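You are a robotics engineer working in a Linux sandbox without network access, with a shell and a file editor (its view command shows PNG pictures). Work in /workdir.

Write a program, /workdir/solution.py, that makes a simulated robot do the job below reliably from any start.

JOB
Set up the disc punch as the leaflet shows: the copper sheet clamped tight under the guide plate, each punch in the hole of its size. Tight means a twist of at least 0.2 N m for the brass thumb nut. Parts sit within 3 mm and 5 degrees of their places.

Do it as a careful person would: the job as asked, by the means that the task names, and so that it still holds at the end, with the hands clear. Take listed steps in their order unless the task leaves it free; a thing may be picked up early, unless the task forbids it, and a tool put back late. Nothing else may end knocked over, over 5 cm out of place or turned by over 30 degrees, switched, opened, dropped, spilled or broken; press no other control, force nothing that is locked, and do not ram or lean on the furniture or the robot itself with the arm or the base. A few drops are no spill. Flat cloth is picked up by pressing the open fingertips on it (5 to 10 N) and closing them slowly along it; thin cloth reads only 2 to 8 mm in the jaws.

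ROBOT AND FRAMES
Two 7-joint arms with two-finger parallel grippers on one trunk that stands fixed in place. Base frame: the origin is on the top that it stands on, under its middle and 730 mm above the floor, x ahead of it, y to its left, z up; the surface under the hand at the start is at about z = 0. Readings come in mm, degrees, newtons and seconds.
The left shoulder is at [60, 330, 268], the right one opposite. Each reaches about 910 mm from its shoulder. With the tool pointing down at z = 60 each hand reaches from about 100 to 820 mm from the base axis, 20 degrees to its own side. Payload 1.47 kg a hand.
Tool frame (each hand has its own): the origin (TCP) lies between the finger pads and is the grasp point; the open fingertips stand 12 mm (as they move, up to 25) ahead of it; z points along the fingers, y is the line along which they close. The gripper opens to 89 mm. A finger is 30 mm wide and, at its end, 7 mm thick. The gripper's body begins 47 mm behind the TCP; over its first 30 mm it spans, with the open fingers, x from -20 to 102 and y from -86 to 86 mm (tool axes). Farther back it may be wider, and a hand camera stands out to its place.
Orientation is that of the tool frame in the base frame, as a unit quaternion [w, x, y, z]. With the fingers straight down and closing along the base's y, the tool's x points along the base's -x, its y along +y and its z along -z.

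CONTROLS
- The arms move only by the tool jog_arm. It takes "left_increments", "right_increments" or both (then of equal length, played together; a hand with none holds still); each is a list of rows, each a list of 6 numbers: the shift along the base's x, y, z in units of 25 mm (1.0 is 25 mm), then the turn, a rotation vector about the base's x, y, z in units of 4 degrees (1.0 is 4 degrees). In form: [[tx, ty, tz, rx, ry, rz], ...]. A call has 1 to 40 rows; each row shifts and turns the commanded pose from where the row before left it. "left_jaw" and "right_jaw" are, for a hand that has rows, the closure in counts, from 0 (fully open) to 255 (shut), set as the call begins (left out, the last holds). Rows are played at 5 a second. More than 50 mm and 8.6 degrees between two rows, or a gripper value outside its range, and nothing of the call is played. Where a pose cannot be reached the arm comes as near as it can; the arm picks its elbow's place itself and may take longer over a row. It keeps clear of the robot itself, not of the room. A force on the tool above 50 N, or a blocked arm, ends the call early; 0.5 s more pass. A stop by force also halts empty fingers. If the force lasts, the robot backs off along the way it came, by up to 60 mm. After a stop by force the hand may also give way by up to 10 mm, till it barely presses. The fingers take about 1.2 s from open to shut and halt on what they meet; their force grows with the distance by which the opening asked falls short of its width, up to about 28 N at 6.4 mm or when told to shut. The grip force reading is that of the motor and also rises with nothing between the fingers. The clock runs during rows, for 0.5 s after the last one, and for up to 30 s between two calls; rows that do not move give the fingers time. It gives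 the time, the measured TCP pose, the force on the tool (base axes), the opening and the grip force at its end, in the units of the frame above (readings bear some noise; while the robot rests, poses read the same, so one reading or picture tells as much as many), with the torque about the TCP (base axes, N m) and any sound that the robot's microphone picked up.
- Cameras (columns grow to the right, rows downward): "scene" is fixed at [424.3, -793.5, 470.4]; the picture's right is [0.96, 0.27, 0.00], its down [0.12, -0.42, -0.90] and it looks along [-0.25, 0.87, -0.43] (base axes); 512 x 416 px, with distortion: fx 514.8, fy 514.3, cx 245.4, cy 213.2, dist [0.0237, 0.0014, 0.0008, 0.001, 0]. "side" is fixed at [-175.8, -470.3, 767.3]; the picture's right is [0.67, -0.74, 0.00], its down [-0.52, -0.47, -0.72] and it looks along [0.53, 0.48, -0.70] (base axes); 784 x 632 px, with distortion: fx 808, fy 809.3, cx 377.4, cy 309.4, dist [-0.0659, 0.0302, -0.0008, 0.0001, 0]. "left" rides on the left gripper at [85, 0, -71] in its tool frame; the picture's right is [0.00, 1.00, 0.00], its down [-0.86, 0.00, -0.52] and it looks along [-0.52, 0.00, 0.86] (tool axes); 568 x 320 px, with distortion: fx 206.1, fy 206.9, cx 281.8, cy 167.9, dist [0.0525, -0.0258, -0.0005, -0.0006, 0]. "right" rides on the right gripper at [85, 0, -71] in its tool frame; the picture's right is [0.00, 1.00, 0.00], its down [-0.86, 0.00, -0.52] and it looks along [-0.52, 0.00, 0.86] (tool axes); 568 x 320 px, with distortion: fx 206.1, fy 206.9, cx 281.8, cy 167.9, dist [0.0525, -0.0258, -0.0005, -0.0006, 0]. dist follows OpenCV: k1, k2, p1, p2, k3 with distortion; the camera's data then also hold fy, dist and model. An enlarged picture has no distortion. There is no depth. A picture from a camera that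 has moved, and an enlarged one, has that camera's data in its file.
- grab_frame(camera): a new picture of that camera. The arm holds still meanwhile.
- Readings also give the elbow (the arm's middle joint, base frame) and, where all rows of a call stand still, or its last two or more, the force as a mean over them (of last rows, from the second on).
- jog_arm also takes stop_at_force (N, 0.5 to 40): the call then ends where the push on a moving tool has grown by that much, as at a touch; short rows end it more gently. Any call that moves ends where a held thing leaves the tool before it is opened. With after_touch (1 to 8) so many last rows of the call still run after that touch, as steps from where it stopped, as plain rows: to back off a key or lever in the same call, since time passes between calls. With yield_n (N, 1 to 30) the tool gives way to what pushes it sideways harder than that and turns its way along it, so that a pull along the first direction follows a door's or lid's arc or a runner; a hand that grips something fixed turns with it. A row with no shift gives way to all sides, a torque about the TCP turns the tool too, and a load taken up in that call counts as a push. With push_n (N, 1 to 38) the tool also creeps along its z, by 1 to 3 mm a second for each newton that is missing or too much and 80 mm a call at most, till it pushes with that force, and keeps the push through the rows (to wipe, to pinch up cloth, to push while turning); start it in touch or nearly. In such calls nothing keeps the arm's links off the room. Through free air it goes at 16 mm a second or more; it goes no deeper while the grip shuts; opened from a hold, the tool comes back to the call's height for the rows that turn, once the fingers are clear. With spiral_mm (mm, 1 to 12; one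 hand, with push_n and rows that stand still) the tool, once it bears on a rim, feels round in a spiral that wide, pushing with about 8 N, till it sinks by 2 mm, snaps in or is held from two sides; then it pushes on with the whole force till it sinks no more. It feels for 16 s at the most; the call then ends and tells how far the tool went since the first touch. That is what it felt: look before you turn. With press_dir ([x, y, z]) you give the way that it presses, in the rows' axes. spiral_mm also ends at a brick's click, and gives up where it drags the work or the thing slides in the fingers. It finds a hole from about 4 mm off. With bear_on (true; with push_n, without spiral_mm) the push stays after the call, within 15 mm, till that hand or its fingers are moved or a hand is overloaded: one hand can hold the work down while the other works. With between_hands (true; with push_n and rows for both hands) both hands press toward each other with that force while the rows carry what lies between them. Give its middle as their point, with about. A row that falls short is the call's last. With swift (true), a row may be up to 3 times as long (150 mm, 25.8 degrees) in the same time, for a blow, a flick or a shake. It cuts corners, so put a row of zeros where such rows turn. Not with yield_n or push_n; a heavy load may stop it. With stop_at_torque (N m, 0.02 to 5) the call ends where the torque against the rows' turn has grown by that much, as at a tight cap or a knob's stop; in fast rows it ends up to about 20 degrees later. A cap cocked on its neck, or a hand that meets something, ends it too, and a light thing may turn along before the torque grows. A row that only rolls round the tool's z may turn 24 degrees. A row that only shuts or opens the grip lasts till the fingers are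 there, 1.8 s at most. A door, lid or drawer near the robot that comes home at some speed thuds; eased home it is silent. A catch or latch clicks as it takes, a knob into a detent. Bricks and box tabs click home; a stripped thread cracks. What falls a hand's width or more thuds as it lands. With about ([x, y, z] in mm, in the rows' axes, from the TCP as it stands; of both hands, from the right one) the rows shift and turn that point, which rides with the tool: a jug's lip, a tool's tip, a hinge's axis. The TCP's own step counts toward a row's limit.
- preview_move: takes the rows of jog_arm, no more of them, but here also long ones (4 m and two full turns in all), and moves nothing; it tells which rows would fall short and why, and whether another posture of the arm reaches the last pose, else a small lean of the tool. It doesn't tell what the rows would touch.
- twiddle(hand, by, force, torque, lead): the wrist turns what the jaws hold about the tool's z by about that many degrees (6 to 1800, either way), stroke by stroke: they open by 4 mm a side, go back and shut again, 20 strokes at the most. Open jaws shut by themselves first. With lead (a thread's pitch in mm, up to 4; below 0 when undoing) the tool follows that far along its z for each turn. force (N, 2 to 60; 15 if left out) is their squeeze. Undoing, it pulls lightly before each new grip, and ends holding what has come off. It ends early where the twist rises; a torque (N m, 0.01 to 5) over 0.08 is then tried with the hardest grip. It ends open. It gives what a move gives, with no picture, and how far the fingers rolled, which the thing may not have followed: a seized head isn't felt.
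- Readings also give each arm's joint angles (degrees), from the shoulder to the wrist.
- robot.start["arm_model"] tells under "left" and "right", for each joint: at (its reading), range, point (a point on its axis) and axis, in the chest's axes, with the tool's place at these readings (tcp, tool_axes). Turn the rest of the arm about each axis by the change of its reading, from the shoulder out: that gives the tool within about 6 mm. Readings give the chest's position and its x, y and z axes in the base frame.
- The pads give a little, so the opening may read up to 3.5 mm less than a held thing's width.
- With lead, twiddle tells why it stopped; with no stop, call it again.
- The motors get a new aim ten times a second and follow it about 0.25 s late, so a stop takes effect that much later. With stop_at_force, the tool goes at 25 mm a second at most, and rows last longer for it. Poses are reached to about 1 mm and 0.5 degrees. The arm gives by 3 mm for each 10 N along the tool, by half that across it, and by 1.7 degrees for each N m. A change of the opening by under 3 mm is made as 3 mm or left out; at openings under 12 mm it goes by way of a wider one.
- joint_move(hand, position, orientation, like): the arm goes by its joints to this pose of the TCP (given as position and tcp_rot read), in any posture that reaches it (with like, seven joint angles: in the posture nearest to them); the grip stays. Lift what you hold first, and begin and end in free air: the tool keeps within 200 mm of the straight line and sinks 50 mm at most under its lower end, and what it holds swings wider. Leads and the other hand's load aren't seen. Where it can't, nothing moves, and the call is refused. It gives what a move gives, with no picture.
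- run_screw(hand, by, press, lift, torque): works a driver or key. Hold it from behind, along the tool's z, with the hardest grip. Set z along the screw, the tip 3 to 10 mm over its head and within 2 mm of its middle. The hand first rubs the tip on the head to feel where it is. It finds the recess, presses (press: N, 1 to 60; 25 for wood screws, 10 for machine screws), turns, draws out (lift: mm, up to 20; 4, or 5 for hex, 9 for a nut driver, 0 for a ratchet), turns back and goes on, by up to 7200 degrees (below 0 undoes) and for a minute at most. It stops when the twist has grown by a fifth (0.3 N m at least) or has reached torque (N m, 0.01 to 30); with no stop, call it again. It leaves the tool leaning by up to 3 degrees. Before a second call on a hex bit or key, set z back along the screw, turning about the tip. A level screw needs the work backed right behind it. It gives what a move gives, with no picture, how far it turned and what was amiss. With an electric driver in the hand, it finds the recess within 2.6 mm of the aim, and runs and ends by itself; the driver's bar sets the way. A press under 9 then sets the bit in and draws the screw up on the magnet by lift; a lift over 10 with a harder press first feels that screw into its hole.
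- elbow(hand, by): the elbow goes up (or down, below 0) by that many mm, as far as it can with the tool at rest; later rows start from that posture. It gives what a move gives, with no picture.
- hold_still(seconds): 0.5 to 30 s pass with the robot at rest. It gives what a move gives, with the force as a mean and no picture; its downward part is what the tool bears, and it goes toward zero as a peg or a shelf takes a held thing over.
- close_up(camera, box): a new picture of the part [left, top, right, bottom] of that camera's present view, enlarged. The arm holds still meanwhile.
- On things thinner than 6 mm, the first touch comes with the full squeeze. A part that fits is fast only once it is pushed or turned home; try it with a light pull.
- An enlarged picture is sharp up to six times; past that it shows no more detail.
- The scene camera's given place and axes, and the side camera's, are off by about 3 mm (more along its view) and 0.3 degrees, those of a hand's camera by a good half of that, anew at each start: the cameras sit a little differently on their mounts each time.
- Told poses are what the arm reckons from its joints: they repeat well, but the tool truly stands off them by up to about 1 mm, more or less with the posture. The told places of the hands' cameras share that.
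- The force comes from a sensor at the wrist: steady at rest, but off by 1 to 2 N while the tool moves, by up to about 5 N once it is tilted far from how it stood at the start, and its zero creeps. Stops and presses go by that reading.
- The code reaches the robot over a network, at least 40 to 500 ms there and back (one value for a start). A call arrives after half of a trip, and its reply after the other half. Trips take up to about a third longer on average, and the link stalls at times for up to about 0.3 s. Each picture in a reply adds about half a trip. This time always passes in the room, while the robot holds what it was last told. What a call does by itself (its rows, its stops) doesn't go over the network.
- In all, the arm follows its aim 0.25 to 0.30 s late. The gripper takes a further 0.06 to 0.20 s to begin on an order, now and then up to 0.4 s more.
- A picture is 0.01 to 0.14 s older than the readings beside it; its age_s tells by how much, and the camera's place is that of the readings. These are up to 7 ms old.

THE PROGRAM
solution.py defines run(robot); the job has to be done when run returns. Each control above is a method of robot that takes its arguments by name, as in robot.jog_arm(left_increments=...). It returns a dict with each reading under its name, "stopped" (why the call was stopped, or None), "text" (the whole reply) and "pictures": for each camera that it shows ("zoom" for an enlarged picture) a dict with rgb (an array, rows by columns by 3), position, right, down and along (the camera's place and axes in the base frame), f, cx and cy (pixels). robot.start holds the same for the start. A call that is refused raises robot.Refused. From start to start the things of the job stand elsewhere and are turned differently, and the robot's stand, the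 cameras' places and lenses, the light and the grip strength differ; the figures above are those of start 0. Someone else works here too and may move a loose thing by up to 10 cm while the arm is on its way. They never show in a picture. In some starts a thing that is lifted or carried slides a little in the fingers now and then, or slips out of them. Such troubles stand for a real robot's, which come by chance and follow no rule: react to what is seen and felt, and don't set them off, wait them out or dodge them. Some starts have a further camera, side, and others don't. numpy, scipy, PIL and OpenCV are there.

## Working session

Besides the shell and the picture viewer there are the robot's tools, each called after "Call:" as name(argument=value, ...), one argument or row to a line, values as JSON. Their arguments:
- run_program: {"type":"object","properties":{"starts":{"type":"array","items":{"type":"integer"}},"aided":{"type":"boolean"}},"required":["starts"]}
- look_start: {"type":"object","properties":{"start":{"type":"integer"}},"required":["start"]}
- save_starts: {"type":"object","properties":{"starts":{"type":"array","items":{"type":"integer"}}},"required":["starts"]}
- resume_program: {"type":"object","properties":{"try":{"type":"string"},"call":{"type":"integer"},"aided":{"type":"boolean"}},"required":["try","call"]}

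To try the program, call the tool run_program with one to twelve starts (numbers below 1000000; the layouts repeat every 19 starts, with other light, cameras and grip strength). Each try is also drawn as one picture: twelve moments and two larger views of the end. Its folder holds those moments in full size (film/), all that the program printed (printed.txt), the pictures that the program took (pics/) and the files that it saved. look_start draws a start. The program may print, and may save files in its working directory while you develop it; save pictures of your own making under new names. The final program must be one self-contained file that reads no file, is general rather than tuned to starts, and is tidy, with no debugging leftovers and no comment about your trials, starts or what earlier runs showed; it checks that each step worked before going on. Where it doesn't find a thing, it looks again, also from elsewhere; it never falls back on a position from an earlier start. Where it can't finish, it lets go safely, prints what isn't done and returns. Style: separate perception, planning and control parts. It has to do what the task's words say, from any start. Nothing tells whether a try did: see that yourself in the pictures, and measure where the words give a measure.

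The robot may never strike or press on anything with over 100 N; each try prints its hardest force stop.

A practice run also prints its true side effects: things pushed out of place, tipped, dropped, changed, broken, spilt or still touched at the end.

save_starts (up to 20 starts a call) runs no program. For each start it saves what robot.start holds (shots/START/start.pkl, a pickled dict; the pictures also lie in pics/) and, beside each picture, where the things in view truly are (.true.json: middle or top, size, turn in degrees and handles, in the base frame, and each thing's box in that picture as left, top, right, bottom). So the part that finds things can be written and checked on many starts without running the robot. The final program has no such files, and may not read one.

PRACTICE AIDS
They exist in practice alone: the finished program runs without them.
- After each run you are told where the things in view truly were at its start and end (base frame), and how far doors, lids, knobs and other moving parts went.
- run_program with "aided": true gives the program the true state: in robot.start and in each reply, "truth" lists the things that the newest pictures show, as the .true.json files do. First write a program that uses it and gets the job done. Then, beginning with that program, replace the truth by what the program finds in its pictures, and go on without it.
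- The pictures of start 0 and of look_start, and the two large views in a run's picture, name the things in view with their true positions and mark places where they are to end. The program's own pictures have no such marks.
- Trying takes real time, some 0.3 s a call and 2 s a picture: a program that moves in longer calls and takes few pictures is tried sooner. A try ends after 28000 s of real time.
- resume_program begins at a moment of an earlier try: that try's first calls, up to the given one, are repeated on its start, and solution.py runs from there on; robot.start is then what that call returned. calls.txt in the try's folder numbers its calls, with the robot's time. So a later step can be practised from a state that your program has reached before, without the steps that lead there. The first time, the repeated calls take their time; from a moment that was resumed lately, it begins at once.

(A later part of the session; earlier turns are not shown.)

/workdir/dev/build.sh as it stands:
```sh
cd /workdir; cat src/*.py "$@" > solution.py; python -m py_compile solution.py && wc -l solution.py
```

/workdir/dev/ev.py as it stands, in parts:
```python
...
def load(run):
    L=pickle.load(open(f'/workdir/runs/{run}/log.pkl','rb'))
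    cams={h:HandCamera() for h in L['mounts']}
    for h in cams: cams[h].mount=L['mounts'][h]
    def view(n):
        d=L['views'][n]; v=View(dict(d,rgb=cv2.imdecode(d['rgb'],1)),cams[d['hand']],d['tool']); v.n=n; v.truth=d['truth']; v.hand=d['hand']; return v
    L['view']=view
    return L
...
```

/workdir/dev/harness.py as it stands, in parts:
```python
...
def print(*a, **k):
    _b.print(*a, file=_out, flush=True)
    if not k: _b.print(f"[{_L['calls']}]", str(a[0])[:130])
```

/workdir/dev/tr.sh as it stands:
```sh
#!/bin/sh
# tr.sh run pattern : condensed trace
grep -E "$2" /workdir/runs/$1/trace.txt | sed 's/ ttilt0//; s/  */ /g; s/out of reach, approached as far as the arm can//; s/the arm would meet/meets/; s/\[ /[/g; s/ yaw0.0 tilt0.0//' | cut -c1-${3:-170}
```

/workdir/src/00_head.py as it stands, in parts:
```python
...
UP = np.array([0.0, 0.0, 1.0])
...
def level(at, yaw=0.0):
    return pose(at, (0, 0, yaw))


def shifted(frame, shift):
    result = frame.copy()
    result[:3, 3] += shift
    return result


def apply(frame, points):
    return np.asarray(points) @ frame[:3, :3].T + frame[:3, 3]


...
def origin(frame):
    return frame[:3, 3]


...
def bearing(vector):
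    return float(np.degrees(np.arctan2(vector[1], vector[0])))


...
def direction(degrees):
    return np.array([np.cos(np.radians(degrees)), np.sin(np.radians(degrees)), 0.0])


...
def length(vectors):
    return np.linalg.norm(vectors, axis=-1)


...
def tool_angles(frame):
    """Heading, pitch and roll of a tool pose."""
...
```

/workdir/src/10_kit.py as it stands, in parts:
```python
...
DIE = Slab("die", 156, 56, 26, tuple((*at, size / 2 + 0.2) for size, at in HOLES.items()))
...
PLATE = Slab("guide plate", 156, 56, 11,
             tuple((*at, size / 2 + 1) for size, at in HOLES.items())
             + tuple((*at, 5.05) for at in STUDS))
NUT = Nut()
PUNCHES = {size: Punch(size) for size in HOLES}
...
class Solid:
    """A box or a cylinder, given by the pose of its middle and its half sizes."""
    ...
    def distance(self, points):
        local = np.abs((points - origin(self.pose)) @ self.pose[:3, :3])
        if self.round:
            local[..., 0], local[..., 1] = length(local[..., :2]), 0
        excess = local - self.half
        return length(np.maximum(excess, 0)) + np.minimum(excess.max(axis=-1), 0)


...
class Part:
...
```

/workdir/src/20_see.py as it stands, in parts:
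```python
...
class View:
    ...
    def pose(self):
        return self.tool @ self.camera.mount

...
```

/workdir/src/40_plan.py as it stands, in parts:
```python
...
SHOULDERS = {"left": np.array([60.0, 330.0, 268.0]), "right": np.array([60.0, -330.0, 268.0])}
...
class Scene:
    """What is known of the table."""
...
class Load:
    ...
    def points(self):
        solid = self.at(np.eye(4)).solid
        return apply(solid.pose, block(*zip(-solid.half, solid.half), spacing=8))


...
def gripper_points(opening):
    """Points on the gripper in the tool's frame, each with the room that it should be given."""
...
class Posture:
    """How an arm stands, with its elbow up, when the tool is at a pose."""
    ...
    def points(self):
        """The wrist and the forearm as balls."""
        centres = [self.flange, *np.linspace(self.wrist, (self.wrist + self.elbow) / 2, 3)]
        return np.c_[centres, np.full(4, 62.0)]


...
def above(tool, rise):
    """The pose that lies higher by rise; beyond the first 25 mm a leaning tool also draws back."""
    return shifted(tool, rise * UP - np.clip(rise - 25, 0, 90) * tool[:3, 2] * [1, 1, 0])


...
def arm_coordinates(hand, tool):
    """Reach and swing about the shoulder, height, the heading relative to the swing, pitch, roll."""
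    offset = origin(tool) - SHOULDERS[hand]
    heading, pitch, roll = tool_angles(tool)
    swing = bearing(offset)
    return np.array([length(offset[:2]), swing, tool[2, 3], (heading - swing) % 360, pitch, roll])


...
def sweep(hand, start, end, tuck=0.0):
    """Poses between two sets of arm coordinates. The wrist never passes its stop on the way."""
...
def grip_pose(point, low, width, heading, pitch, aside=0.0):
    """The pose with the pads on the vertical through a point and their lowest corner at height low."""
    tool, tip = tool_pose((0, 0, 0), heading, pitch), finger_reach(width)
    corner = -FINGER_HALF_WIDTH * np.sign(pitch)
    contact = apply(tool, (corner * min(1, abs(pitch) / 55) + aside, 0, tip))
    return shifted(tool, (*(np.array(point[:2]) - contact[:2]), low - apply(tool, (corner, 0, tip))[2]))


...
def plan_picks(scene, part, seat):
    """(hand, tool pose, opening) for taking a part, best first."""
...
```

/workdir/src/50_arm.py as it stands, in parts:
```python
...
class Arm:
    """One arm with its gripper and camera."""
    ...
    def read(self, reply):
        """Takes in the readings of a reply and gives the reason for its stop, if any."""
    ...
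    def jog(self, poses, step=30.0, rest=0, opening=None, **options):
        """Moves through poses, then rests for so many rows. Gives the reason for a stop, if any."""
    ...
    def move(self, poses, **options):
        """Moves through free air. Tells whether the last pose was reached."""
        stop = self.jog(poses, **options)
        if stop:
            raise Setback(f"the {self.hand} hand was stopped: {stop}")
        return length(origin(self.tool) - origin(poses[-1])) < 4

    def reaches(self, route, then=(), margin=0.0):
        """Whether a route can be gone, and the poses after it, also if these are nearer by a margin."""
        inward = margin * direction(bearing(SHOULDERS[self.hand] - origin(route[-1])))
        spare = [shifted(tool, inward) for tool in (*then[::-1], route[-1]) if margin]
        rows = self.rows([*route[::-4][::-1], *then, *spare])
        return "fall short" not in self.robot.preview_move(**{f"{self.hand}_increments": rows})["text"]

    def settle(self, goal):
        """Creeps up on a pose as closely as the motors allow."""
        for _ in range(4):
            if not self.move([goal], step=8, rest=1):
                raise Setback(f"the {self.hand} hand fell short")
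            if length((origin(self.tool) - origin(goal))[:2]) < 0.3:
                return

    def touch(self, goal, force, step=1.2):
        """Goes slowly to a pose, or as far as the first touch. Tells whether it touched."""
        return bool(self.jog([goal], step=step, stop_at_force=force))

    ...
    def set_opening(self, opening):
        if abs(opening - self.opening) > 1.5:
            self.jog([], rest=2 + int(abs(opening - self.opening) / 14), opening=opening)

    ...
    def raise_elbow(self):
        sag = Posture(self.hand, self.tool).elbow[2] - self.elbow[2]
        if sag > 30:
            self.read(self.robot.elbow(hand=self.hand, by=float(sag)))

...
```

Call:
resume_program(
  try="020_start8",
  call=77,
)

```text
start 8: the program ran to its end; ended at 154 s after 4 calls; force stops 0; side effects: none; picture: runs/021_start8/film.png
truly, at the start (base frame, mm): copper sheet middle [210.0, 194.0, 17.0], turned -82.0 degrees; guide plate middle [309.0, 208.0, 21.0], turned -82.0 degrees; ten millimetre punch middle [300.0, -232.0, 35.0], turned -98.0 degrees; twelve millimetre punch middle [290.0, -303.0, 35.0], turned -98.0 degrees; fourteen millimetre punch middle [295.0, -268.0, 35.0], turned -98.0 degrees; sixteen millimetre punch middle [186.0, -140.0, 30.0], turned 34.0 degrees; nineteen millimetre punch middle [197.0, -302.0, 30.0], turned 130.0 degrees; twenty-two millimetre punch middle [82.0, -203.0, 30.0], turned -26.0 degrees; twenty-five millimetre punch middle [86.0, -71.0, 30.0], turned 170.0 degrees; brass thumb nut middle [202.0, -39.0, 9.0], turned 171.0 degrees; brass thumb nut middle [201.0, 25.0, 9.0], turned 110.0 degrees; punch leaflet middle [516.0, -64.0, 133.0], turned -86.0 degrees; blue t-shirt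 middle [288.0, -548.0, 27.0], its own corners (two of the hem, then the upper outer ends) [[337.0, -493.0, 39.0], [338.0, -644.0, 6.0], [192.0, -563.0, 5.0], [320.0, -474.0, 31.0]], the middle of its top edge [333.0, -482.0, 6.0], 25% lying open; plate rest middle [259.0, 201.0, 8.0], turned -82.0 degrees; punch stand middle [322.0, -253.0, 10.0], turned -98.0 degrees; shirt tray middle [190.0, -556.0, 20.0], turned -90.0 degrees
truly, at the end (base frame, mm): copper sheet middle [210.0, 194.0, 17.0], turned -82.0 degrees; guide plate middle [309.0, 208.0, 21.0], turned -82.0 degrees; ten millimetre punch middle [300.0, -232.0, 35.0], turned -98.0 degrees; twelve millimetre punch middle [290.0, -303.0, 35.0], turned -98.0 degrees; fourteen millimetre punch middle [295.0, -268.0, 35.0], turned -98.0 degrees; sixteen millimetre punch middle [186.0, -140.0, 30.0], turned 34.0 degrees; nineteen millimetre punch middle [197.0, -302.0, 30.0], turned 130.0 degrees; twenty-two millimetre punch middle [82.0, -203.0, 30.0], turned -26.0 degrees; twenty-five millimetre punch middle [86.0, -71.0, 30.0], turned 170.0 degrees; brass thumb nut middle [201.0, 25.0, 9.0], turned 110.0 degrees; plate rest middle [259.0, 201.0, 8.0], turned -82.0 degrees; silver spacer bead middle [201.0, 348.0, 5.0], turned -90.0 degrees; green round bead middle [263.0, 352.0, 8.0], turned -90.0 degrees; blue barrel bead middle [325.0, 353.0, 9.0], turned -90.0 degrees; black drum bead middle [200.0, 408.0, 7.0], turned -90.0 degrees; cream round bead middle [267.0, 414.0, 9.0], turned -90.0 degrees
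[209.7 194.   86.1] (np.float64(97.8652873508156), np.float64(0.13943445586934824), np.float64(-0.3344364639955717)) [39.1, -47.2, 4.4, 179.3, 4.7, 47.9, -43.2]
jog_arm [209.8, 194.2, 58.6] [34.1, -39.8, 13.2, 181.2, 13.9, 38.8, -48.8] [-69.1, 402.8, 526.1] [0.2, -0.1, 0.0] None
goal [209.7 194.   31.1]
jog_arm [210.3, 194.1, 49.5] [28.0, -37.3, 23.7, 181.0, 24.6, 36.5, -55.2] [-73.0, 376.9, 530.0] [0.1, -0.1, 0.2] None
False
hold_still [210.3, 194.1, 49.5] [28.0, -37.3, 23.7, 181.0, 24.6, 36.5, -55.2] [-73.0, 376.9, 530.0] [0.0, -0.2, 0.2] None
jog_arm [210.3, 194.1, 49.5] [28.0, -37.3, 23.7, 181.0, 24.6, 36.5, -55.2] [-73.0, 376.9, 530.0] [0.1, -0.3, 0.2] None
False
```

```bash
cd /workdir && python - <<'E'
import pickle
s=pickle.load(open('shots/8/start.pkl','rb'))
for h in ('left','right'):
    m=s['arm_model'][h]
    print(h, type(m))
    if isinstance(m,dict):
        for k,v in m.items():
            if isinstance(v,list) and isinstance(v[0],dict):
                for j in v: print('  ',j)
            else: print(' ',k,v)
E
cat > dev/x1.py <<'E'

np.set_printoptions(precision=1, suppress=True, linewidth=200)
def run(robot):
    a = Arm(robot, 'left')
    class R:
        def __getattr__(s, n):
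            def g(**k):
                r = getattr(robot, n)(**k)
                if n=='preview_move': print(r['text'][:300]); return r
                print(n, r['left_position'], r['left_joint angles'], r['left_elbow'], r['left_wrist_force'], r['stopped'], [l for l in r['text'].split('\n') if not l.startswith(('left_','right_','chest','time'))])
                return r
            return g
    a.robot = R()
    g = shifted(a.tool, -55*UP)
    print(a.reaches([a.tool],[shifted(g,25*UP), g]))
    a.settle(shifted(g, 28*UP))
    print(a.reaches([a.tool],[g]))
    print('goal', origin(g))
    print(a.touch(g, force=4, step=2.5))
    print(a.reaches([a.tool],[g]))
    a.jog([g], step=10)
    a.robot.elbow(hand='left', by=-30)
    a.jog([g], step=10)
E
sh dev/build.sh dev/x1.py
```

```text
left <class 'dict'>
  at [26.45, 7.76, 13.59, 93.45, -1.82, 78.97, -139.73]
  range [[-175.0, 175.0], [-116.0, 118.0], [-175.0, 175.0], [-3.0, 181.0], [-175.0, 175.0], [-95.0, 178.0], [-175.0, 175.0]]
  point [[60.0, 330.0, 0.0], [60.0, 330.0, 0.0], [95.4, 312.4, 290.4], [135.2, 278.8, 283.5], [404.6, 53.8, 294.2], [404.6, 53.8, 294.2], [462.6, 4.6, 197.3]]
  axis [[0.0, 0.0, -1.0], [0.4455, 0.8953, 0.0], [-0.1208, 0.0601, -0.9909], [0.6415, 0.7665, -0.0317], [-0.7489, 0.6346, 0.1905], [0.6464, 0.763, -0.0006], [-0.0002, 0.0009, 1.0]]
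  slides [False, False, False, False, False, False, False]
  tcp [462.6, 4.5, 47.5]
  tool_axes [[-1.0, 0.0, -0.0002], [0.0, 1.0, -0.0009], [0.0002, -0.0009, -1.0]]
right <class 'dict'>
  at [-71.11, -22.12, 41.37, 111.01, 14.39, 85.99, 147.01]
  range [[-175.0, 175.0], [-116.0, 118.0], [-175.0, 175.0], [-3.0, 181.0], [-175.0, 175.0], [-95.0, 178.0], [-175.0, 175.0]]
  point [[60.0, -330.0, 0.0], [60.0, -330.0, 0.0], [24.3, -225.6, 271.5], [68.9, -248.9, 286.3], [370.6, -421.1, 337.8], [370.6, -421.1, 337.8], [434.5, -462.6, 240.9]]
  axis [[0.0, 0.0, 1.0], [0.9462, 0.3237, 0.0], [-0.1219, 0.3562, 0.9264], [0.5118, 0.8223, -0.2488], [0.8376, -0.542, -0.0684], [0.5433, 0.8396, -0.001], [0.0007, -0.0017, -1.0]]
  slides [False, False, False, False, False, False, False]
  tcp [434.6, -462.8, 91.1]
  tool_axes [[-1.0, -0.0015, -0.0007], [-0.0015, 1.0, -0.0017], [0.0007, -0.0017, -1.0]]
1687 solution.py
```

Call:
resume_program(
  try="020_start8",
  call=77,
)

```text
start 8: the program ran to its end; ended at 155 s after 10 calls; force stops 0; side effects: none; picture: runs/022_start8/film.png
truly, at the start (base frame, mm): copper sheet middle [210.0, 194.0, 17.0], turned -82.0 degrees; guide plate middle [309.0, 208.0, 21.0], turned -82.0 degrees; ten millimetre punch middle [300.0, -232.0, 35.0], turned -98.0 degrees; twelve millimetre punch middle [290.0, -303.0, 35.0], turned -98.0 degrees; fourteen millimetre punch middle [295.0, -268.0, 35.0], turned -98.0 degrees; sixteen millimetre punch middle [186.0, -140.0, 30.0], turned 34.0 degrees; nineteen millimetre punch middle [197.0, -302.0, 30.0], turned 130.0 degrees; twenty-two millimetre punch middle [82.0, -203.0, 30.0], turned -26.0 degrees; twenty-five millimetre punch middle [86.0, -71.0, 30.0], turned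 170.0 degrees; brass thumb nut middle [202.0, -39.0, 9.0], turned 171.0 degrees; brass thumb nut middle [201.0, 25.0, 9.0], turned 110.0 degrees; punch leaflet middle [516.0, -64.0, 133.0], turned -86.0 degrees; blue t-shirt middle [288.0, -548.0, 27.0], its own corners (two of the hem, then the upper outer ends) [[337.0, -493.0, 39.0], [338.0, -644.0, 6.0], [192.0, -563.0, 5.0], [320.0, -474.0, 31.0]], the middle of its top edge [333.0, -482.0, 6.0], 25% lying open; plate rest middle [259.0, 201.0, 8.0], turned -82.0 degrees; punch stand middle [322.0, -253.0, 10.0], turned -98.0 degrees; shirt tray middle [190.0, -556.0, 20.0], turned -90.0 degrees
truly, at the end (base frame, mm): copper sheet middle [210.0, 194.0, 17.0], turned -82.0 degrees; guide plate middle [309.0, 208.0, 21.0], turned -82.0 degrees; ten millimetre punch middle [300.0, -232.0, 35.0], turned -98.0 degrees; twelve millimetre punch middle [290.0, -303.0, 35.0], turned -98.0 degrees; fourteen millimetre punch middle [295.0, -268.0, 35.0], turned -98.0 degrees; sixteen millimetre punch middle [186.0, -140.0, 30.0], turned 34.0 degrees; nineteen millimetre punch middle [197.0, -302.0, 30.0], turned 130.0 degrees; twenty-two millimetre punch middle [82.0, -203.0, 30.0], turned -26.0 degrees; twenty-five millimetre punch middle [86.0, -71.0, 30.0], turned 170.0 degrees; brass thumb nut middle [202.0, -39.0, 9.0], turned 171.0 degrees; brass thumb nut middle [201.0, 25.0, 9.0], turned 110.0 degrees; plate rest middle [259.0, 201.0, 8.0], turned -82.0 degrees; silver spacer bead middle [201.0, 348.0, 5.0], turned -90.0 degrees; green round bead middle [263.0, 352.0, 8.0], turned -90.0 degrees; blue barrel bead middle [325.0, 353.0, 9.0], turned -90.0 degrees; black drum bead middle [200.0, 408.0, 7.0],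 turned -90.0 degrees
every row is in reach
True
jog_arm [209.8, 193.7, 58.2] [34.0, -39.5, 13.5, 181.1, 14.2, 38.6, -48.9] [-69.1, 401.8, 527.1] [0.2, -0.2, 0.1] None ["left joints allow a turn about the tool's z of: [180.0, -50.0]"]
jog_arm [210.0, 193.9, 59.8] [33.6, -40.2, 14.3, 181.0, 15.0, 39.2, -49.3] [-72.0, 401.9, 525.0] [0.1, -0.2, 0.1] None ["left joints allow a turn about the tool's z of: [180.0, -40.0]"]
jog_arm [209.6, 194.0, 58.3] [33.6, -39.7, 14.3, 181.1, 15.0, 38.8, -49.4] [-70.9, 401.0, 526.0] [0.3, -0.2, 0.0] None ["left joints allow a turn about the tool's z of: [180.0, -40.0]"]
left hand would fall short: row 2 (row 2: the arm would meet the robot's body; short by 19.0 mm and 0.0 degrees; another posture of the arm reaches the last pose)
False
goal [209.7 194.   31.1]
jog_arm [209.7, 194.2, 49.7] [28.2, -37.6, 23.7, 181.1, 24.7, 36.7, -55.1] [-73.9, 378.2, 528.9] [0.0, -0.2, 0.2] None ["left joints allow a turn about the tool's z of: [120.0, 0.0]"]
False
left hand would fall short: row 2 (row 2: the arm would meet the robot's body; short by 19.0 mm and 0.0 degrees; another posture of the arm reaches the last pose)
False
jog_arm [209.7, 194.2, 49.6] [28.2, -37.6, 23.7, 181.1, 24.7, 36.7, -55.1] [-73.9, 378.2, 528.9] [0.0, -0.1, 0.2] None ["left hand out of reach, approached as far as the arm can: row 1 (row 1: the arm would meet the robot's body; short by 9.0 mm and 0.0 degrees)", "left joints allow a turn about the tool's z of: [120.0, 0.0]"]
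elbow [209.7, 194.2, 49.6] [28.2, -37.6, 23.7, 181.1, 24.7, 36.7, -55.1] [-73.9, 378.2, 528.9] [0.0, -0.2, 0.3] None ['left hand out of reach, approached as far as the arm can: row 1']
jog_arm [209.7, 194.2, 49.6] [28.2, -37.6, 23.7, 181.1, 24.7, 36.7, -55.1] [-73.9, 378.2, 528.9] [0.1, -0.1, 0.4] None ["left hand out of reach, approached as far as the arm can: row 1 (row 1: the arm would meet the robot's body; short by 9.0 mm and 0.0 degrees)", "left joints allow a turn about the tool's z of: [120.0, 0.0]"]
```

```bash
cd /workdir && dev/tr.sh 018_start13 'grip |identify|preview|JOG' 190 | head -24; echo; dev/tr.sh 020_start13 'grip |identify|follow' 190 | head; ls runs/020_start13/film | head -20
```

```text
[76|144] identify #1 [132.9 66.4 17. ] -> copper sheet [131.4 66.2 17.2] yaw100.8 tilt0.0 q0.91 err[-0.6 1.2 -0.3]
[85|158] grip left copper sheet [131.9 66.4 34. ] h101 p-0 w58.1 f4.5
[107|191] identify #6 [231.3 83.7 27. ] -> guide plate [229.6 85.1 26.4] yaw-79.2 tilt0.0 q0.75 err[-0.4 1.1 -0.1]
[114|205] grip left guide plate [229.5 85.3 40.1] h101 p-0 w56.2 f27.9
[136|236] identify #11 [162.5 -125.9 17.8] -> thumb nut [162.8 -125.3 17. ] yaw-0.0 tilt0.0 q0.65 err[-0.2 1.7 -0.5]
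[149|274] grip right thumb nut [162.4 -126.6 29.7] h-135 p0 w25.7 f27.6
[171|301] identify #16 [38.9 -97. 17.6] -> thumb nut [38.9 -97.6 17. ] q0.75 err[-0.1 0.4 -0.5]
[180|321] grip right thumb nut [38.5 -98.8 30.2] h120 p0 w25.4 f27.5
[264|910] identify #27 [336. -66.5 60.5] -> 25 mm punch [336.3 -67.4 60. ] q0.62 err[-0.7 -0.4 0. ]
[273|925] grip right 25 mm punch [336. -67.4 63. ] h-150 p-0 w25.0 f28.0
[295|954] identify #32 [164.2 -204.8 60.8] -> 22 mm punch [164.2 -205.3 60. ] q0.79 err[-0.8 -0.3 0. ]
[296|954] preview : row 7 (row 7: joint 2, 4 at its end (1 is at the shoulder); short by 9.0 mm and 0.0 degrees; another posture of the ar
[297|954] preview : row 7 (row 7: joint 2, 4 at its end (1 is at the shoulder); short by 9.0 mm and 0.0 degrees; another posture of the ar
[298|954] preview : row 7 (row 7: joint 2, 4 at its end (1 is at the shoulder); short by 9.0 mm and 0.0 degrees; another posture of the ar
[299|954] preview : row 7 (row 7: joint 2, 4 at its end (1 is at the shoulder); short by 9.0 mm and 0.0 degrees; another posture of the ar
[300|954] preview : row 7 (row 7: joint 2, 4 at its end (1 is at the shoulder); short by 5.0 mm and 0.0 degrees; another posture of the ar
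[301|954] preview : row 7 (row 7: joint 2, 4 at its end (1 is at the shoulder); short by 9.0 mm and 0.0 degrees; another posture of the ar
[302|954] preview : row 7 (row 7: joint 2, 4 at its end (1 is at the shoulder); short by 9.0 mm and 0.0 degrees; another posture of the ar
[303|954] preview : row 7 (row 7: joint 2, 4 at its end (1 is at the shoulder); short by 9.0 mm and 0.0 degrees; another posture of the ar
[304|954] preview : row 7 (row 7: joint 2, 4 at its end (1 is at the shoulder); short by 9.0 mm and 0.0 degrees; another posture of the ar
[305|954] preview : row 7 (row 7: joint 2, 4 at its end (1 is at the shoulder); short by 5.0 mm and 0.0 degrees; another posture of the ar
[314|972] grip right 22 mm punch [166.3 -203.4 68.7] h-135 p-15 w21.8 f27.8
[337|1005] identify #37 [171.2 -445.2 60.2] -> 19 mm punch [171.7 -445.2 60. ] q0.77 err[-0.3 0.8 0. ]
[338|1005] preview : row 7 (row 7: joint 2, 4 at its end (1 is at the shoulder); short by 12.0 mm and 0.0 degrees; another posture of the a

[76|143] identify #1 [132.9 66.4 17. ] -> copper sheet [131.3 66.1 17.3] yaw100.8 tilt0.0 q0.91 err[-0.7 1.1 -0.2]
[80|149] follow_up #2 d[0.3 -0.2 0.2] q0.97 err[-0.4 0.9 0. ]
[83|156] grip left copper sheet [131.7 65.9 31.3] h101 p0 w58.1 f4.3
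[106|190] identify #6 [228.9 83.3 27. ] -> guide plate [229.7 85. 26.4] yaw-79.2 tilt0.0 q0.76 err[-0.3 1. -0.1]
[110|195] follow_up #7 d[-0.1 -0.2 -0. ] q0.53 err[-0.4 0.9 -0.1]
[116|206] grip left guide plate [229.2 84.3 41.9] h101 p0 w56.2 f27.9
[138|240] identify #11 [162.4 -126. 17.2] -> thumb nut [162.8 -125.4 17. ] yaw-0.0 tilt0.0 q0.65 err[-0.2 1.6 -0.5]
[146|269] follow_up #12 d[-0.3 -1.8 0.1] q0.76 err[-0.5 -0.1 -0.4]
[152|280] grip right thumb nut [161.8 -127.2 27.8] h-132 p0 w25.4 f27.9
[175|309] identify #16 [39. -97.1 17.4] -> thumb nut [39.3 -97.9 17. ] q0.74 err[0.3 0.1 -0.5]
00_0s.png
01_27s.png
02_69s.png
03_95s.png
04_136s.png
05_195s.png
06_250s.png
07_358s.png
08_452s.png
09_567s.png
10_798s.png
11_857s.png
```

View /workdir/runs/020_start13/film.png

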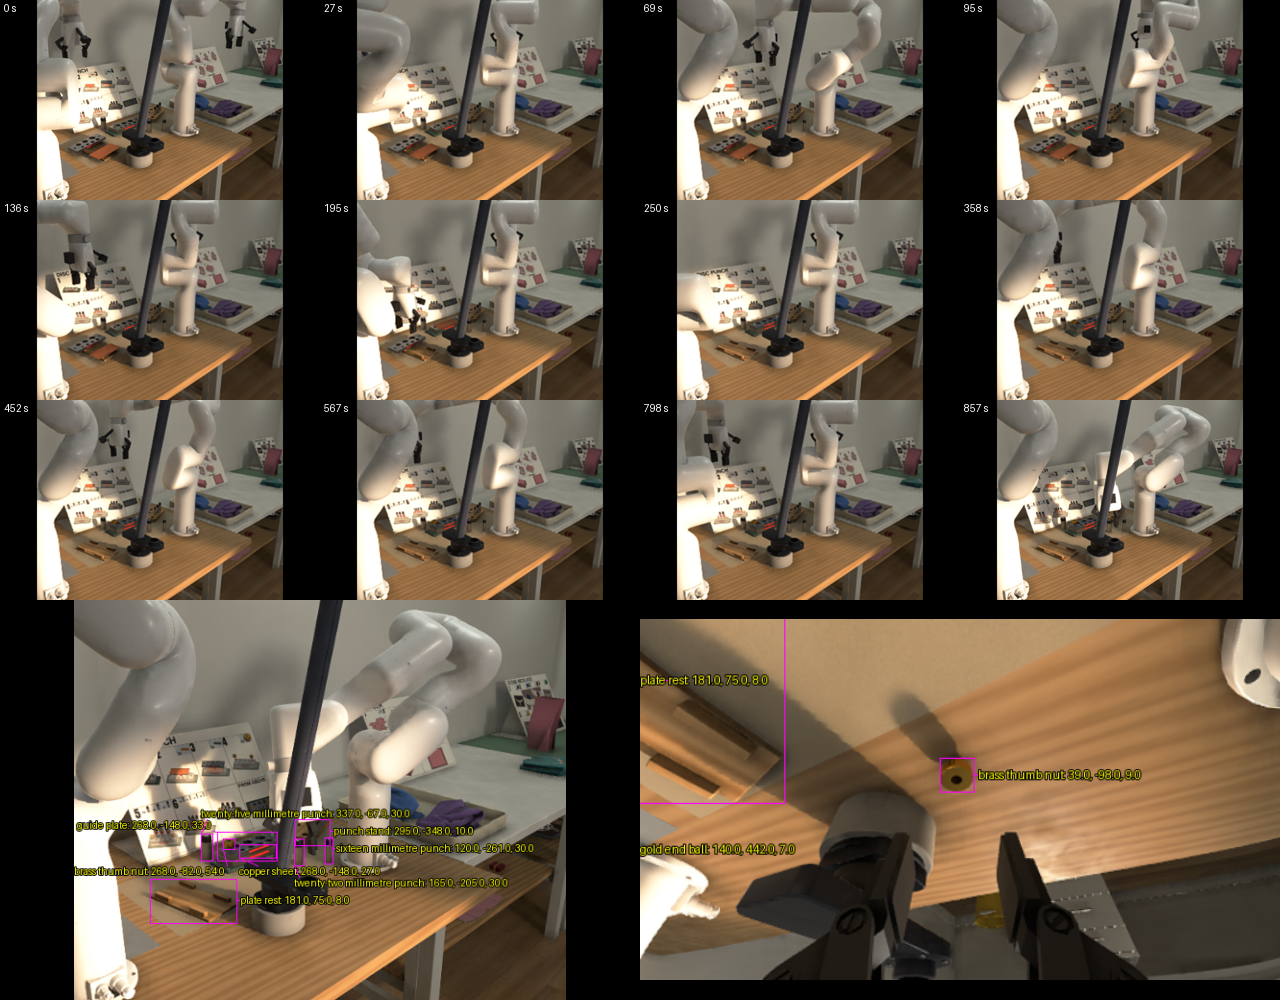

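```bash
cd /workdir && python - <<'E'
import pickle,numpy as np
np.set_printoptions(precision=0,suppress=True)
for i in range(20):
    s=pickle.load(open(f'shots/{i}/start.pkl','rb'))
    print(i,{k:np.array(v['position']) for k,v in s['pictures'].items() if k in('scene','side')})
E
cat dev/t_plan.py dev/t_common.py dev/ev.py
```

```text
0 {'scene': array([ 424., -794.,  470.]), 'side': array([-176., -470.,  767.])}
1 {'scene': array([476., 725., 503.]), 'side': array([-189., -414.,  869.])}
2 {'scene': array([358., 741., 380.]), 'side': array([-103.,   52., 1050.])}
3 {'scene': array([  55., -818.,  436.]), 'side': array([305., 583., 754.])}
4 {'scene': array([334., 742., 335.]), 'side': array([-201., -390.,  813.])}
5 {'scene': array([ 175., -791.,  538.]), 'side': array([474., 689., 637.])}
6 {'scene': array([  432., -1166.,   432.]), 'side': array([-300.,  296.,  750.])}
7 {'scene': array([ 35., 692., 512.]), 'side': array([-189., -432.,  767.])}
8 {'scene': array([377., 759., 560.]), 'side': array([ -852., -1548.,  1497.])}
9 {'scene': array([-26., 706., 341.]), 'side': array([ -154., -1347.,   981.])}
10 {'scene': array([155., 763., 353.]), 'side': array([-101., -420.,  847.])}
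11 {'scene': array([  430., -1022.,   360.]), 'side': array([ -63.,  138., 1067.])}
12 {'scene': array([  68., -787.,  425.]), 'side': array([508., 491., 730.])}
13 {'scene': array([-697.,  599.,  562.]), 'side': array([-50., 338., 865.])}
14 {'scene': array([112., 729., 416.]), 'side': array([ 118., -730.,  588.])}
15 {'scene': array([ 237., -916.,  422.]), 'side': array([ -63., -561.,  838.])}
16 {'scene': array([134., 733., 370.]), 'side': array([ 432.,  738., 1043.])}
17 {'scene': array([   9., -744.,  435.]), 'side': array([-235., -523., 1092.])}
18 {'scene': array([102., 659., 495.]), 'side': array([ 415., -772.,  666.])}
19 {'scene': array([194., 683., 485.]), 'side': array([-134., -448.,  815.])}
exec(open('dev/t_common.py').read())
die=Part(DIE,level((318,-48,26),-90)); sc=Scene(die,level((435,-48,0),-90))
sc.fitted=[Part(PLATE,die.pose@pose((0,0,12)))]+[Part(NUT,die.pose@pose((*s,29))) for s in STUDS]
print(len(gripper_points(30)))
for hand,T in (('left',tool_pose((319.9,26.1,366.7),0)),('right',tool_pose((389.6,-329.8,300),180)),('right',tool_pose((172,-446,60),134)),('right',tool_pose((104,-183,60),253)),('right',tool_pose((120,-261,60),229,-25))):
    p=Posture(hand,T); print(p.elbow,p.stretch.round(),round(p.twist),round(p.bend))
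for d in HOLES:
    part=Part(PUNCHES[d],level((250,-200,60))); seat=die.pose@pose((*HOLES[d],61)); out=[]
    for c,tools in grasps(part,0):
        load=Load.taken(part,tools[0]); pl=placements(sc,'right',load,seat,symmetries(part.shape))
        out.append(f"{origin(load.grip).round()}:"+(f"h{tool_angles(pl[0][1])[0]:.0f} room {clearance(sc.obstacles(),pl[0][1],d+5):.1f}" if pl else '-'))
    t=time.time(); h,T,o=next(plan_picks(sc,part,seat)); print(d,out,h,origin(inverse(T)@part.pose).round(),round(time.time()-t,2))
    sc.fitted.append(Part(PUNCHES[d],seat))
import sys,pickle,glob,time
for f in sorted(glob.glob('/workdir/src/[0-4]*.py')): exec(compile(open(f).read(),f,'exec'))
np.set_printoptions(precision=2,suppress=True,linewidth=200)
NAMES={'ten':10,'twelve':12,'fourteen':14,'sixteen':16,'nineteen':19,'twenty-two':22,'twenty-five':25}
def draw(view,parts,s=1):
    im=np.clip(view.rgb,0,255).astype('u1').copy()
    if s!=1: im=cv2.resize(im,None,fx=s,fy=s)
    for p in parts:
        rows=p.shape.outline(apply(inverse(p.pose),origin(view.pose)))
        for u,v in (view.project(apply(p.pose,rows[:,:3]))+.5)*s-.5: cv2.circle(im,(int(round(u)),int(round(v))),0,(0,255,0),2 if s>=1 else 1)
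    return im
def save(ims,cols,name='v/a.png'):
    ims=list(ims); ims+=[ims[0]*0]*(-len(ims)%cols)
    cv2.imwrite(name,np.vstack([np.hstack(ims[i:i+cols]) for i in range(0,len(ims),cols)])[...,::-1])
"""usage: ev.py run_dir scale cols event...   draws logged events (result overlay)"""
exec(open('/workdir/dev/t_common.py').read())
SH={s.name:s for s in (DIE,SHEET,PLATE,NUT,*PUNCHES.values())}
def load(run):
    L=pickle.load(open(f'/workdir/runs/{run}/log.pkl','rb'))
    cams={h:HandCamera() for h in L['mounts']}
    for h in cams: cams[h].mount=L['mounts'][h]
    def view(n):
        d=L['views'][n]; v=View(dict(d,rgb=cv2.imdecode(d['rgb'],1)),cams[d['hand']],d['tool']); v.n=n; v.truth=d['truth']; v.hand=d['hand']; return v
    L['view']=view
    return L
if __name__=='__main__' and len(sys.argv)>3:
    L=load(sys.argv[1]); s=float(sys.argv[2]); ims=[]
    for e in sys.argv[4:]:
        if e[0]=='v': ims.append(draw(L['view'](int(e[1:])),[],s)); continue
        bare=e[0]=='b'
        kind,ns,name,frame,res=L['events'][int(e.lstrip('b'))]
        part=Part(SH[res[0]],res[1]) if res else Part(SH[name],frame)
        print(e,kind,ns,name,res and round(res[2],2))
        for n in ns:
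            v=L['view'](n)
            ims.append(draw(v.from_tool() if kind=='grip' else v,[] if bare else [part],s))
    save(ims,int(sys.argv[3]))
```

View /workdir/start0/pics/000_scene.png

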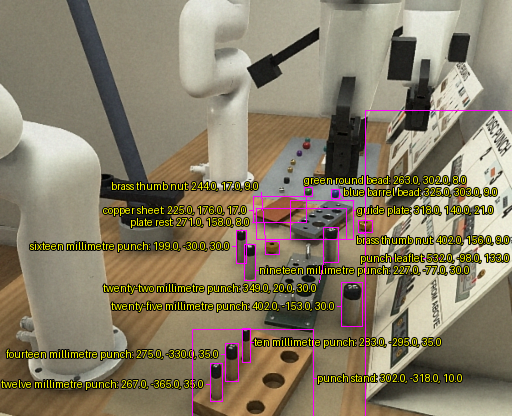

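```bash
cd /workdir && python - <<'E'
import numpy as np
p=np.array([424.3,-793.5,470.4]);r=np.array([.96,.27,0]);d=np.array([.12,-.42,-.9]);a=np.array([-.25,.87,-.43])
for u,v in((135,160),(80,0),(68,0),(92,0),(107,80)):
    ray=a+r*(u-245.4)/514.8+d*(v-213.2)/514.3; print((p-ray*p[1]/ray[1]).round())
E
cat > dev/x1.py <<'E'

import pickle
def run(robot):
    a = Arm(robot, 'right')
    a.move(sweep('right', arm_coordinates('right', a.tool), np.array([330, 30, 260, 180, 0, 0])))
    a.raise_elbow()
    rng = np.random.default_rng(0); out = []
    while len(out) < 1500:
        if len(out) % 2: at = rng.uniform(70, 190) * direction(rng.uniform(-80, 30))
        else: at = SHOULDERS['right'] * [1,1,0] + rng.uniform(85, 260) * direction(rng.uniform(-60, 90))
        tool = grip_pose(at, rng.choice([3, 32, 45]), 20, rng.uniform(0, 360), rng.choice([0, 0, -15, 15, -25, 25, -35, 40, 55]))
        ps = [Posture('right', t) for t in (tool, above(tool, 55))]
        if not all(p.possible for p in ps): continue
        route = sweep('right', arm_coordinates('right', a.tool), arm_coordinates('right', above(tool, 110))) + [above(tool, 55)]
        if np.abs(np.diff([Posture('right', t).twist for t in route])).max() > 90: continue
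        if not out: a.set_opening(38)
        rows = a.rows([*route[::-4][::-1], *(above(tool, h) for h in np.linspace(50, 0, 21))])
        t = robot.preview_move(right_increments=rows)['text']
        out.append((tool, len(rows), t))
    pickle.dump(out, open('probe.pkl', 'wb'))
E
sh dev/build.sh dev/x1.py
```

```text
[-10.   0. 158.]
[-80.   0. 423.]
[-102.    0.  423.]
[-58.   0. 424.]
[-48.   0. 298.]
1684 solution.py
```

Call:
resume_program(
  try="020_start13",
  call=174,
)

```text
start 13: the program ran to its end; ended at 553 s after 1502 calls; force stops 0; side effects: none; picture: runs/023_start13/film.png
truly, at the start (base frame, mm): copper sheet middle [132.0, 65.0, 17.0], turned -79.0 degrees; guide plate middle [230.0, 84.0, 21.0], turned -79.0 degrees; ten millimetre punch middle [265.0, -342.0, 35.0], turned -66.0 degrees; twelve millimetre punch middle [295.0, -407.0, 35.0], turned -66.0 degrees; fourteen millimetre punch middle [280.0, -374.0, 35.0], turned -66.0 degrees; sixteen millimetre punch middle [120.0, -261.0, 30.0], turned -62.0 degrees; nineteen millimetre punch middle [172.0, -446.0, 30.0], turned -130.0 degrees; twenty-two millimetre punch middle [165.0, -205.0, 30.0], turned 80.0 degrees; twenty-five millimetre punch middle [337.0, -67.0, 30.0], turned -170.0 degrees; brass thumb nut middle [39.0, -98.0, 9.0], turned -167.0 degrees; brass thumb nut middle [163.0, -127.0, 9.0], turned 96.0 degrees; punch leaflet middle [482.0, -148.0, 133.0], turned -90.0 degrees; purple t-shirt middle [47.0, -665.0, 24.0], its own corners (two of the hem, then the upper outer ends) [[2.0, -643.0, 5.0], [34.0, -647.0, 6.0], [-15.0, -634.0, 7.0], [77.0, -719.0, 5.0]], the middle of its top edge [54.0, -596.0, 6.0], 28% lying open; shirt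 tray middle [140.0, -656.0, 20.0], turned -90.0 degrees; blue t-shirt middle [238.0, -648.0, 27.0], its own corners (two of the hem, then the upper outer ends) [[287.0, -593.0, 39.0], [288.0, -744.0, 6.0], [142.0, -663.0, 5.0], [270.0, -574.0, 31.0]], the middle of its top edge [283.0, -582.0, 6.0], 25% lying open; plate rest middle [181.0, 75.0, 8.0], turned -79.0 degrees
truly, at the end (base frame, mm): copper sheet middle [268.0, -148.0, 27.0], turned -90.0 degrees; guide plate middle [268.0, -148.0, 33.0], turned -90.0 degrees; ten millimetre punch middle [265.0, -342.0, 35.0], turned -66.0 degrees; twelve millimetre punch middle [295.0, -407.0, 35.0], turned -66.0 degrees; fourteen millimetre punch middle [280.0, -374.0, 35.0], turned -66.0 degrees; sixteen millimetre punch middle [120.0, -261.0, 30.0], turned -62.0 degrees; nineteen millimetre punch middle [172.0, -446.0, 30.0], turned -130.0 degrees; twenty-two millimetre punch middle [165.0, -205.0, 30.0], turned 80.0 degrees; twenty-five millimetre punch middle [337.0, -67.0, 30.0], turned -170.0 degrees; brass thumb nut middle [39.0, -98.0, 9.0], turned -167.0 degrees; brass thumb nut middle [268.0, -82.0, 54.0], turned 92.0 degrees; punch leaflet middle [482.0, -148.0, 133.0], turned -90.0 degrees; punch stand middle [295.0, -348.0, 10.0], turned -66.0 degrees; findings block middle [293.0, 612.0, 12.0], turned -90.0 degrees; pendant leaflet middle [482.0, 447.0, 133.0], turned -90.0 degrees; plate rest middle [181.0, 75.0, 8.0], turned -79.0 degrees
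```

```bash
cd /workdir && cat > dev/t_probe.py <<'E'
exec(open('dev/t_common.py').read())
import re
D=pickle.load(open('runs/023_start13/probe.pkl','rb'))
pole=Solid(pose((-10,0,158),(0,-15,0))@pose((0,0,350)),(22,22,420),round=True)
foot=Solid(pose(),(50,50,120),round=True)
F=[];why=[]
for tool,n,t in D:
    ts=[above(tool,h) for h in (0,25,55)]
    ps=[Posture('right',x) for x in ts]
    loc=gripper_points(38)
    pts=np.vstack([apply(x,loc[:,:3]) for x in ts]); rad=np.tile(loc[:,3],3)
    ok='fall short' not in t
    m=re.search(r'short: row ([\d, ]+) \(row \d+: ([^;]*)',t)
    last = ok or max(map(int,m[1].split(',')))<n-21
    w='ok' if last else ('body' if 'body' in t else 'other' if 'other arm' in t else m[2][:14])
    why.append(w)
    F.append([last,min(p.stretch for p in ps),(pole.distance(pts)-rad).min(),(foot.distance(pts)-rad).min(),min(pole.distance(np.r_[p.points[:,:3],[apply(x,(0,0,-190))]]).min() for p,x in zip(ps,ts)),(length((pts-SHOULDERS['right'])[:,:2])-rad).min(),max(abs(p.twist) for p in ps),min(p.bend for p in ps),max(p.bend for p in ps),min(length((p.wrist-SHOULDERS['right'])[:2]) for p in ps), np.degrees(np.arctan2(ps[0].elbow[2]-268,(ps[0].elbow-SHOULDERS['right'])@direction(bearing(ps[0].wrist-SHOULDERS['right']))))])
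F=np.array(F,float);why=np.array(why);print(Counter(why).most_common(8))
names='ok stretch gpole gfoot apole ped twist bmin bmax wr rise'.split()
good=dict(stretch=lambda x:x>150,gpole=lambda x:x>25,gfoot=lambda x:x>20,apole=lambda x:x>90,ped=lambda x:x>85,twist=lambda x:x<150)
for k,bins in dict(stretch=[95,110,120,130,135,140,150,170,700],gpole=[-30,0,5,10,15,20,30,50,500],gfoot=[-60,-10,0,5,10,15,20,30,500],apole=[-30,40,50,60,70,80,90,110,600],ped=[0,50,60,65,70,75,80,90,600],twist=[0,120,140,150,156,163],bmin=[15,25,35,60,100,180],rise=[-90,-30,-20,-10,0,30,90,180]).items():
    m=np.ones(len(F),bool)
    for j,f in good.items():
        if j!=k: m&=f(F[:,names.index(j)])
    x=F[:,names.index(k)]
    print(k,' '.join(f"{a}:{int(F[m&(x>=a)&(x<b),0].sum())}/{(m&(x>=a)&(x<b)).sum()}" for a,b in zip(bins,bins[1:])))
m=np.ones(len(F),bool)
for j,f in good.items(): m&=f(F[:,names.index(j)])
for i in np.where(m&(F[:,0]==0))[0][:14]: print(origin(D[i][0]).round(),np.round(tool_angles(D[i][0])),F[i].round(),why[i])
E
python dev/t_probe.py
```

```text
[(np.str_('ok'), 1257), (np.str_('body'), 216), (np.str_('joint 4, 7 at '), 13), (np.str_('joint 4 at its'), 7), (np.str_('joint 2, 4 at '), 6), (np.str_('other'), 1)]
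stretch 95:32/52 110:56/57 120:42/42 130:28/28 135:27/27 140:49/49 150:94/94 170:383/383
gpole -30:0/0 0:0/0 5:0/0 10:1/1 15:0/0 20:2/2 30:28/28 50:447/447
gfoot -60:0/0 -10:1/2 0:19/19 5:31/32 10:21/21 15:27/27 20:43/43 30:434/434
apole -30:0/0 40:0/0 50:0/0 60:0/0 70:0/0 80:0/0 90:2/2 110:475/475
ped 0:0/0 50:1/1 60:0/1 65:2/3 70:0/1 75:2/3 80:9/10 90:472/472
twist 0:367/367 120:55/55 140:55/55 150:41/41 156:63/63
bmin 15:5/5 25:35/35 35:224/224 60:213/213 100:0/0
rise -90:0/0 -30:0/0 -20:0/0 -10:0/0 0:0/0 30:189/189 90:288/288
```

```bash
cd /workdir && cat >> dev/t_probe.py <<'E'
print()
c=lambda k:F[:,names.index(k)]
def tab(k,m,bins): x=c(k); print(k,' '.join(f"{a}:{int(F[m&(x>=a)&(x<b),0].sum())}/{(m&(x>=a)&(x<b)).sum()}" for a,b in zip(bins,bins[1:])))
m=(c('stretch')>115)&(c('ped')>85)
tab('gpole',m&(c('gfoot')>5),[-40,-10,0,5,10,15,20,30,50,500])
tab('gfoot',m&(c('gpole')>10),[-60,-20,-10,-5,0,5,10,15,20,30,500])
tab('apole',m&(c('gfoot')>5)&(c('gpole')>10),[-30,20,30,40,50,60,70,80,90,110,600])
tab('ped',(c('stretch')>115)&(c('gfoot')>20)&(c('gpole')>20),[0,50,60,65,70,75,80,90,600])
E
python dev/t_probe.py | tail -4
cat > dev/t_plan2.py <<'E'
exec(open('dev/t_common.py').read())
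die=Part(DIE,level((268,-148,26),-90)); sc=Scene(die,level((385,-148,0),-90))
sc.fitted=[Part(PLATE,die.pose@pose((0,0,12)))]
foot=Solid(pose(),(50,50,120),round=True)
for part,seat in ((Part(NUT,level((39,-98,17))),(66,0,36.5)),(Part(PUNCHES[16],level((120,-261,60))),(40.5,-16,61)),(Part(NUT,level((243,-242,17))),(66,0,36.5)),(Part(PUNCHES[22],level((143,-276,60))),(-3,11.5,61))):
  t=time.time()
  for h,T,o in itertools.islice(plan_picks(sc,part,die.pose@pose(seat)),6):
    loc=gripper_points(round(o))
    print(h,origin(T).round(),np.round(tool_angles(T))[:2],o,'stretch',Posture(h,T).stretch.round(),'foot',[round((foot.distance(apply(above(T,z),loc[:,:3]))-loc[:,3]).min()) for z in (0,25,55)],'ped',round(length((apply(T,loc[:,:3])-SHOULDERS[h])[:,:2]).min()))
  print(time.time()-t)
E
python dev/t_plan2.py
```

```text
gpole -40:2/2 -10:0/0 0:4/4 5:2/2 10:1/1 15:2/2 20:24/24 30:138/139 50:722/724
gfoot -60:0/0 -20:7/10 -10:21/29 -5:23/25 0:41/41 5:50/51 10:31/31 15:39/39 20:79/79 30:690/692
apole -30:0/0 20:0/0 30:0/0 40:1/1 50:0/0 60:0/0 70:4/4 80:4/4 90:16/16 110:864/867
ped 0:0/13 50:5/14 60:1/2 65:10/13 70:9/11 75:12/17 80:33/36 90:755/756
right [  41. -100.   31.] [140. -15.] 44.0 stretch 120.0 foot [15, 15, 32] ped 136
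right [  43. -100.   32.] [155. -25.] 44.0 stretch 136.0 foot [12, 12, 32] ped 142
right [  40. -100.   31.] [125. -15.] 44.0 stretch 107.0 foot [23, 24, 39] ped 117
right [  42. -101.   32.] [140. -25.] 44.0 stretch 112.0 foot [27, 27, 39] ped 122
right [  46. -104.   31.] [140. -15.] 44.0 stretch 116.0 foot [21, 21, 37] ped 132
right [  47. -102.   31.] [155. -15.] 44.0 stretch 134.0 foot [6, 6, 26] ped 145
1.0483314990997314
right [ 127. -253.   61.] [-131.  -25.] 34 stretch 146.0 foot [147, 149, 150] ped 80
right [ 127. -253.   69.] [-131.  -25.] 34 stretch 149.0 foot [148, 150, 151] ped 80
left [ 127. -253.   61.] [-131.  -25.] 34 stretch 452.0 foot [147, 149, 150] ped 477
right [ 123. -258.   61.] [-131.  -25.] 34 stretch 140.0 foot [148, 150, 151] ped 74
right [ 125. -251.   61.] [-116.  -25.] 34 stretch 144.0 foot [130, 136, 136] ped 75
right [ 129. -255.   61.] [-146.  -25.] 34 stretch 144.0 foot [166, 166, 170] ped 75
1.2829267978668213
right [ 239. -248.   28.] [-124.    0.] 44.0 stretch 121.0 foot [221, 221, 221] ped 131
right [ 239. -248.   28.] [56.  0.] 44.0 stretch 121.0 foot [221, 221, 221] ped 101
left [ 239. -248.   28.] [56.  0.] 44.0 stretch 529.0 foot [221, 221, 221] ped 534
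left [ 239. -248.   28.] [-124.    0.] 44.0 stretch 529.0 foot [221, 221, 221] ped 527
right [ 241. -245.   31.] [-124.  -15.] 44.0 stretch 184.0 foot [219, 219, 219] ped 154
left [ 241. -245.   31.] [56. 15.] 44.0 stretch 492.0 foot [219, 219, 219] ped 510
1.1663792133331299
right [ 152. -270.   61.] [-147.  -25.] 40 stretch 153.0 foot [191, 192, 193] ped 88
right [ 147. -274.   61.] [-147.  -25.] 40 stretch 147.0 foot [191, 192, 193] ped 82
right [ 152. -270.   69.] [-147.  -25.] 40 stretch 156.0 foot [191, 192, 194] ped 88
right [ 150. -268.   61.] [-132.  -25.] 40 stretch 152.0 foot [175, 176, 177] ped 83
right [ 147. -274.   69.] [-147.  -25.] 40 stretch 150.0 foot [191, 192, 193] ped 82
right [ 153. -273.   61.] [-162.  -25.] 40 stretch 152.0 foot [194, 196, 200] ped 83
1.5203697681427002
```

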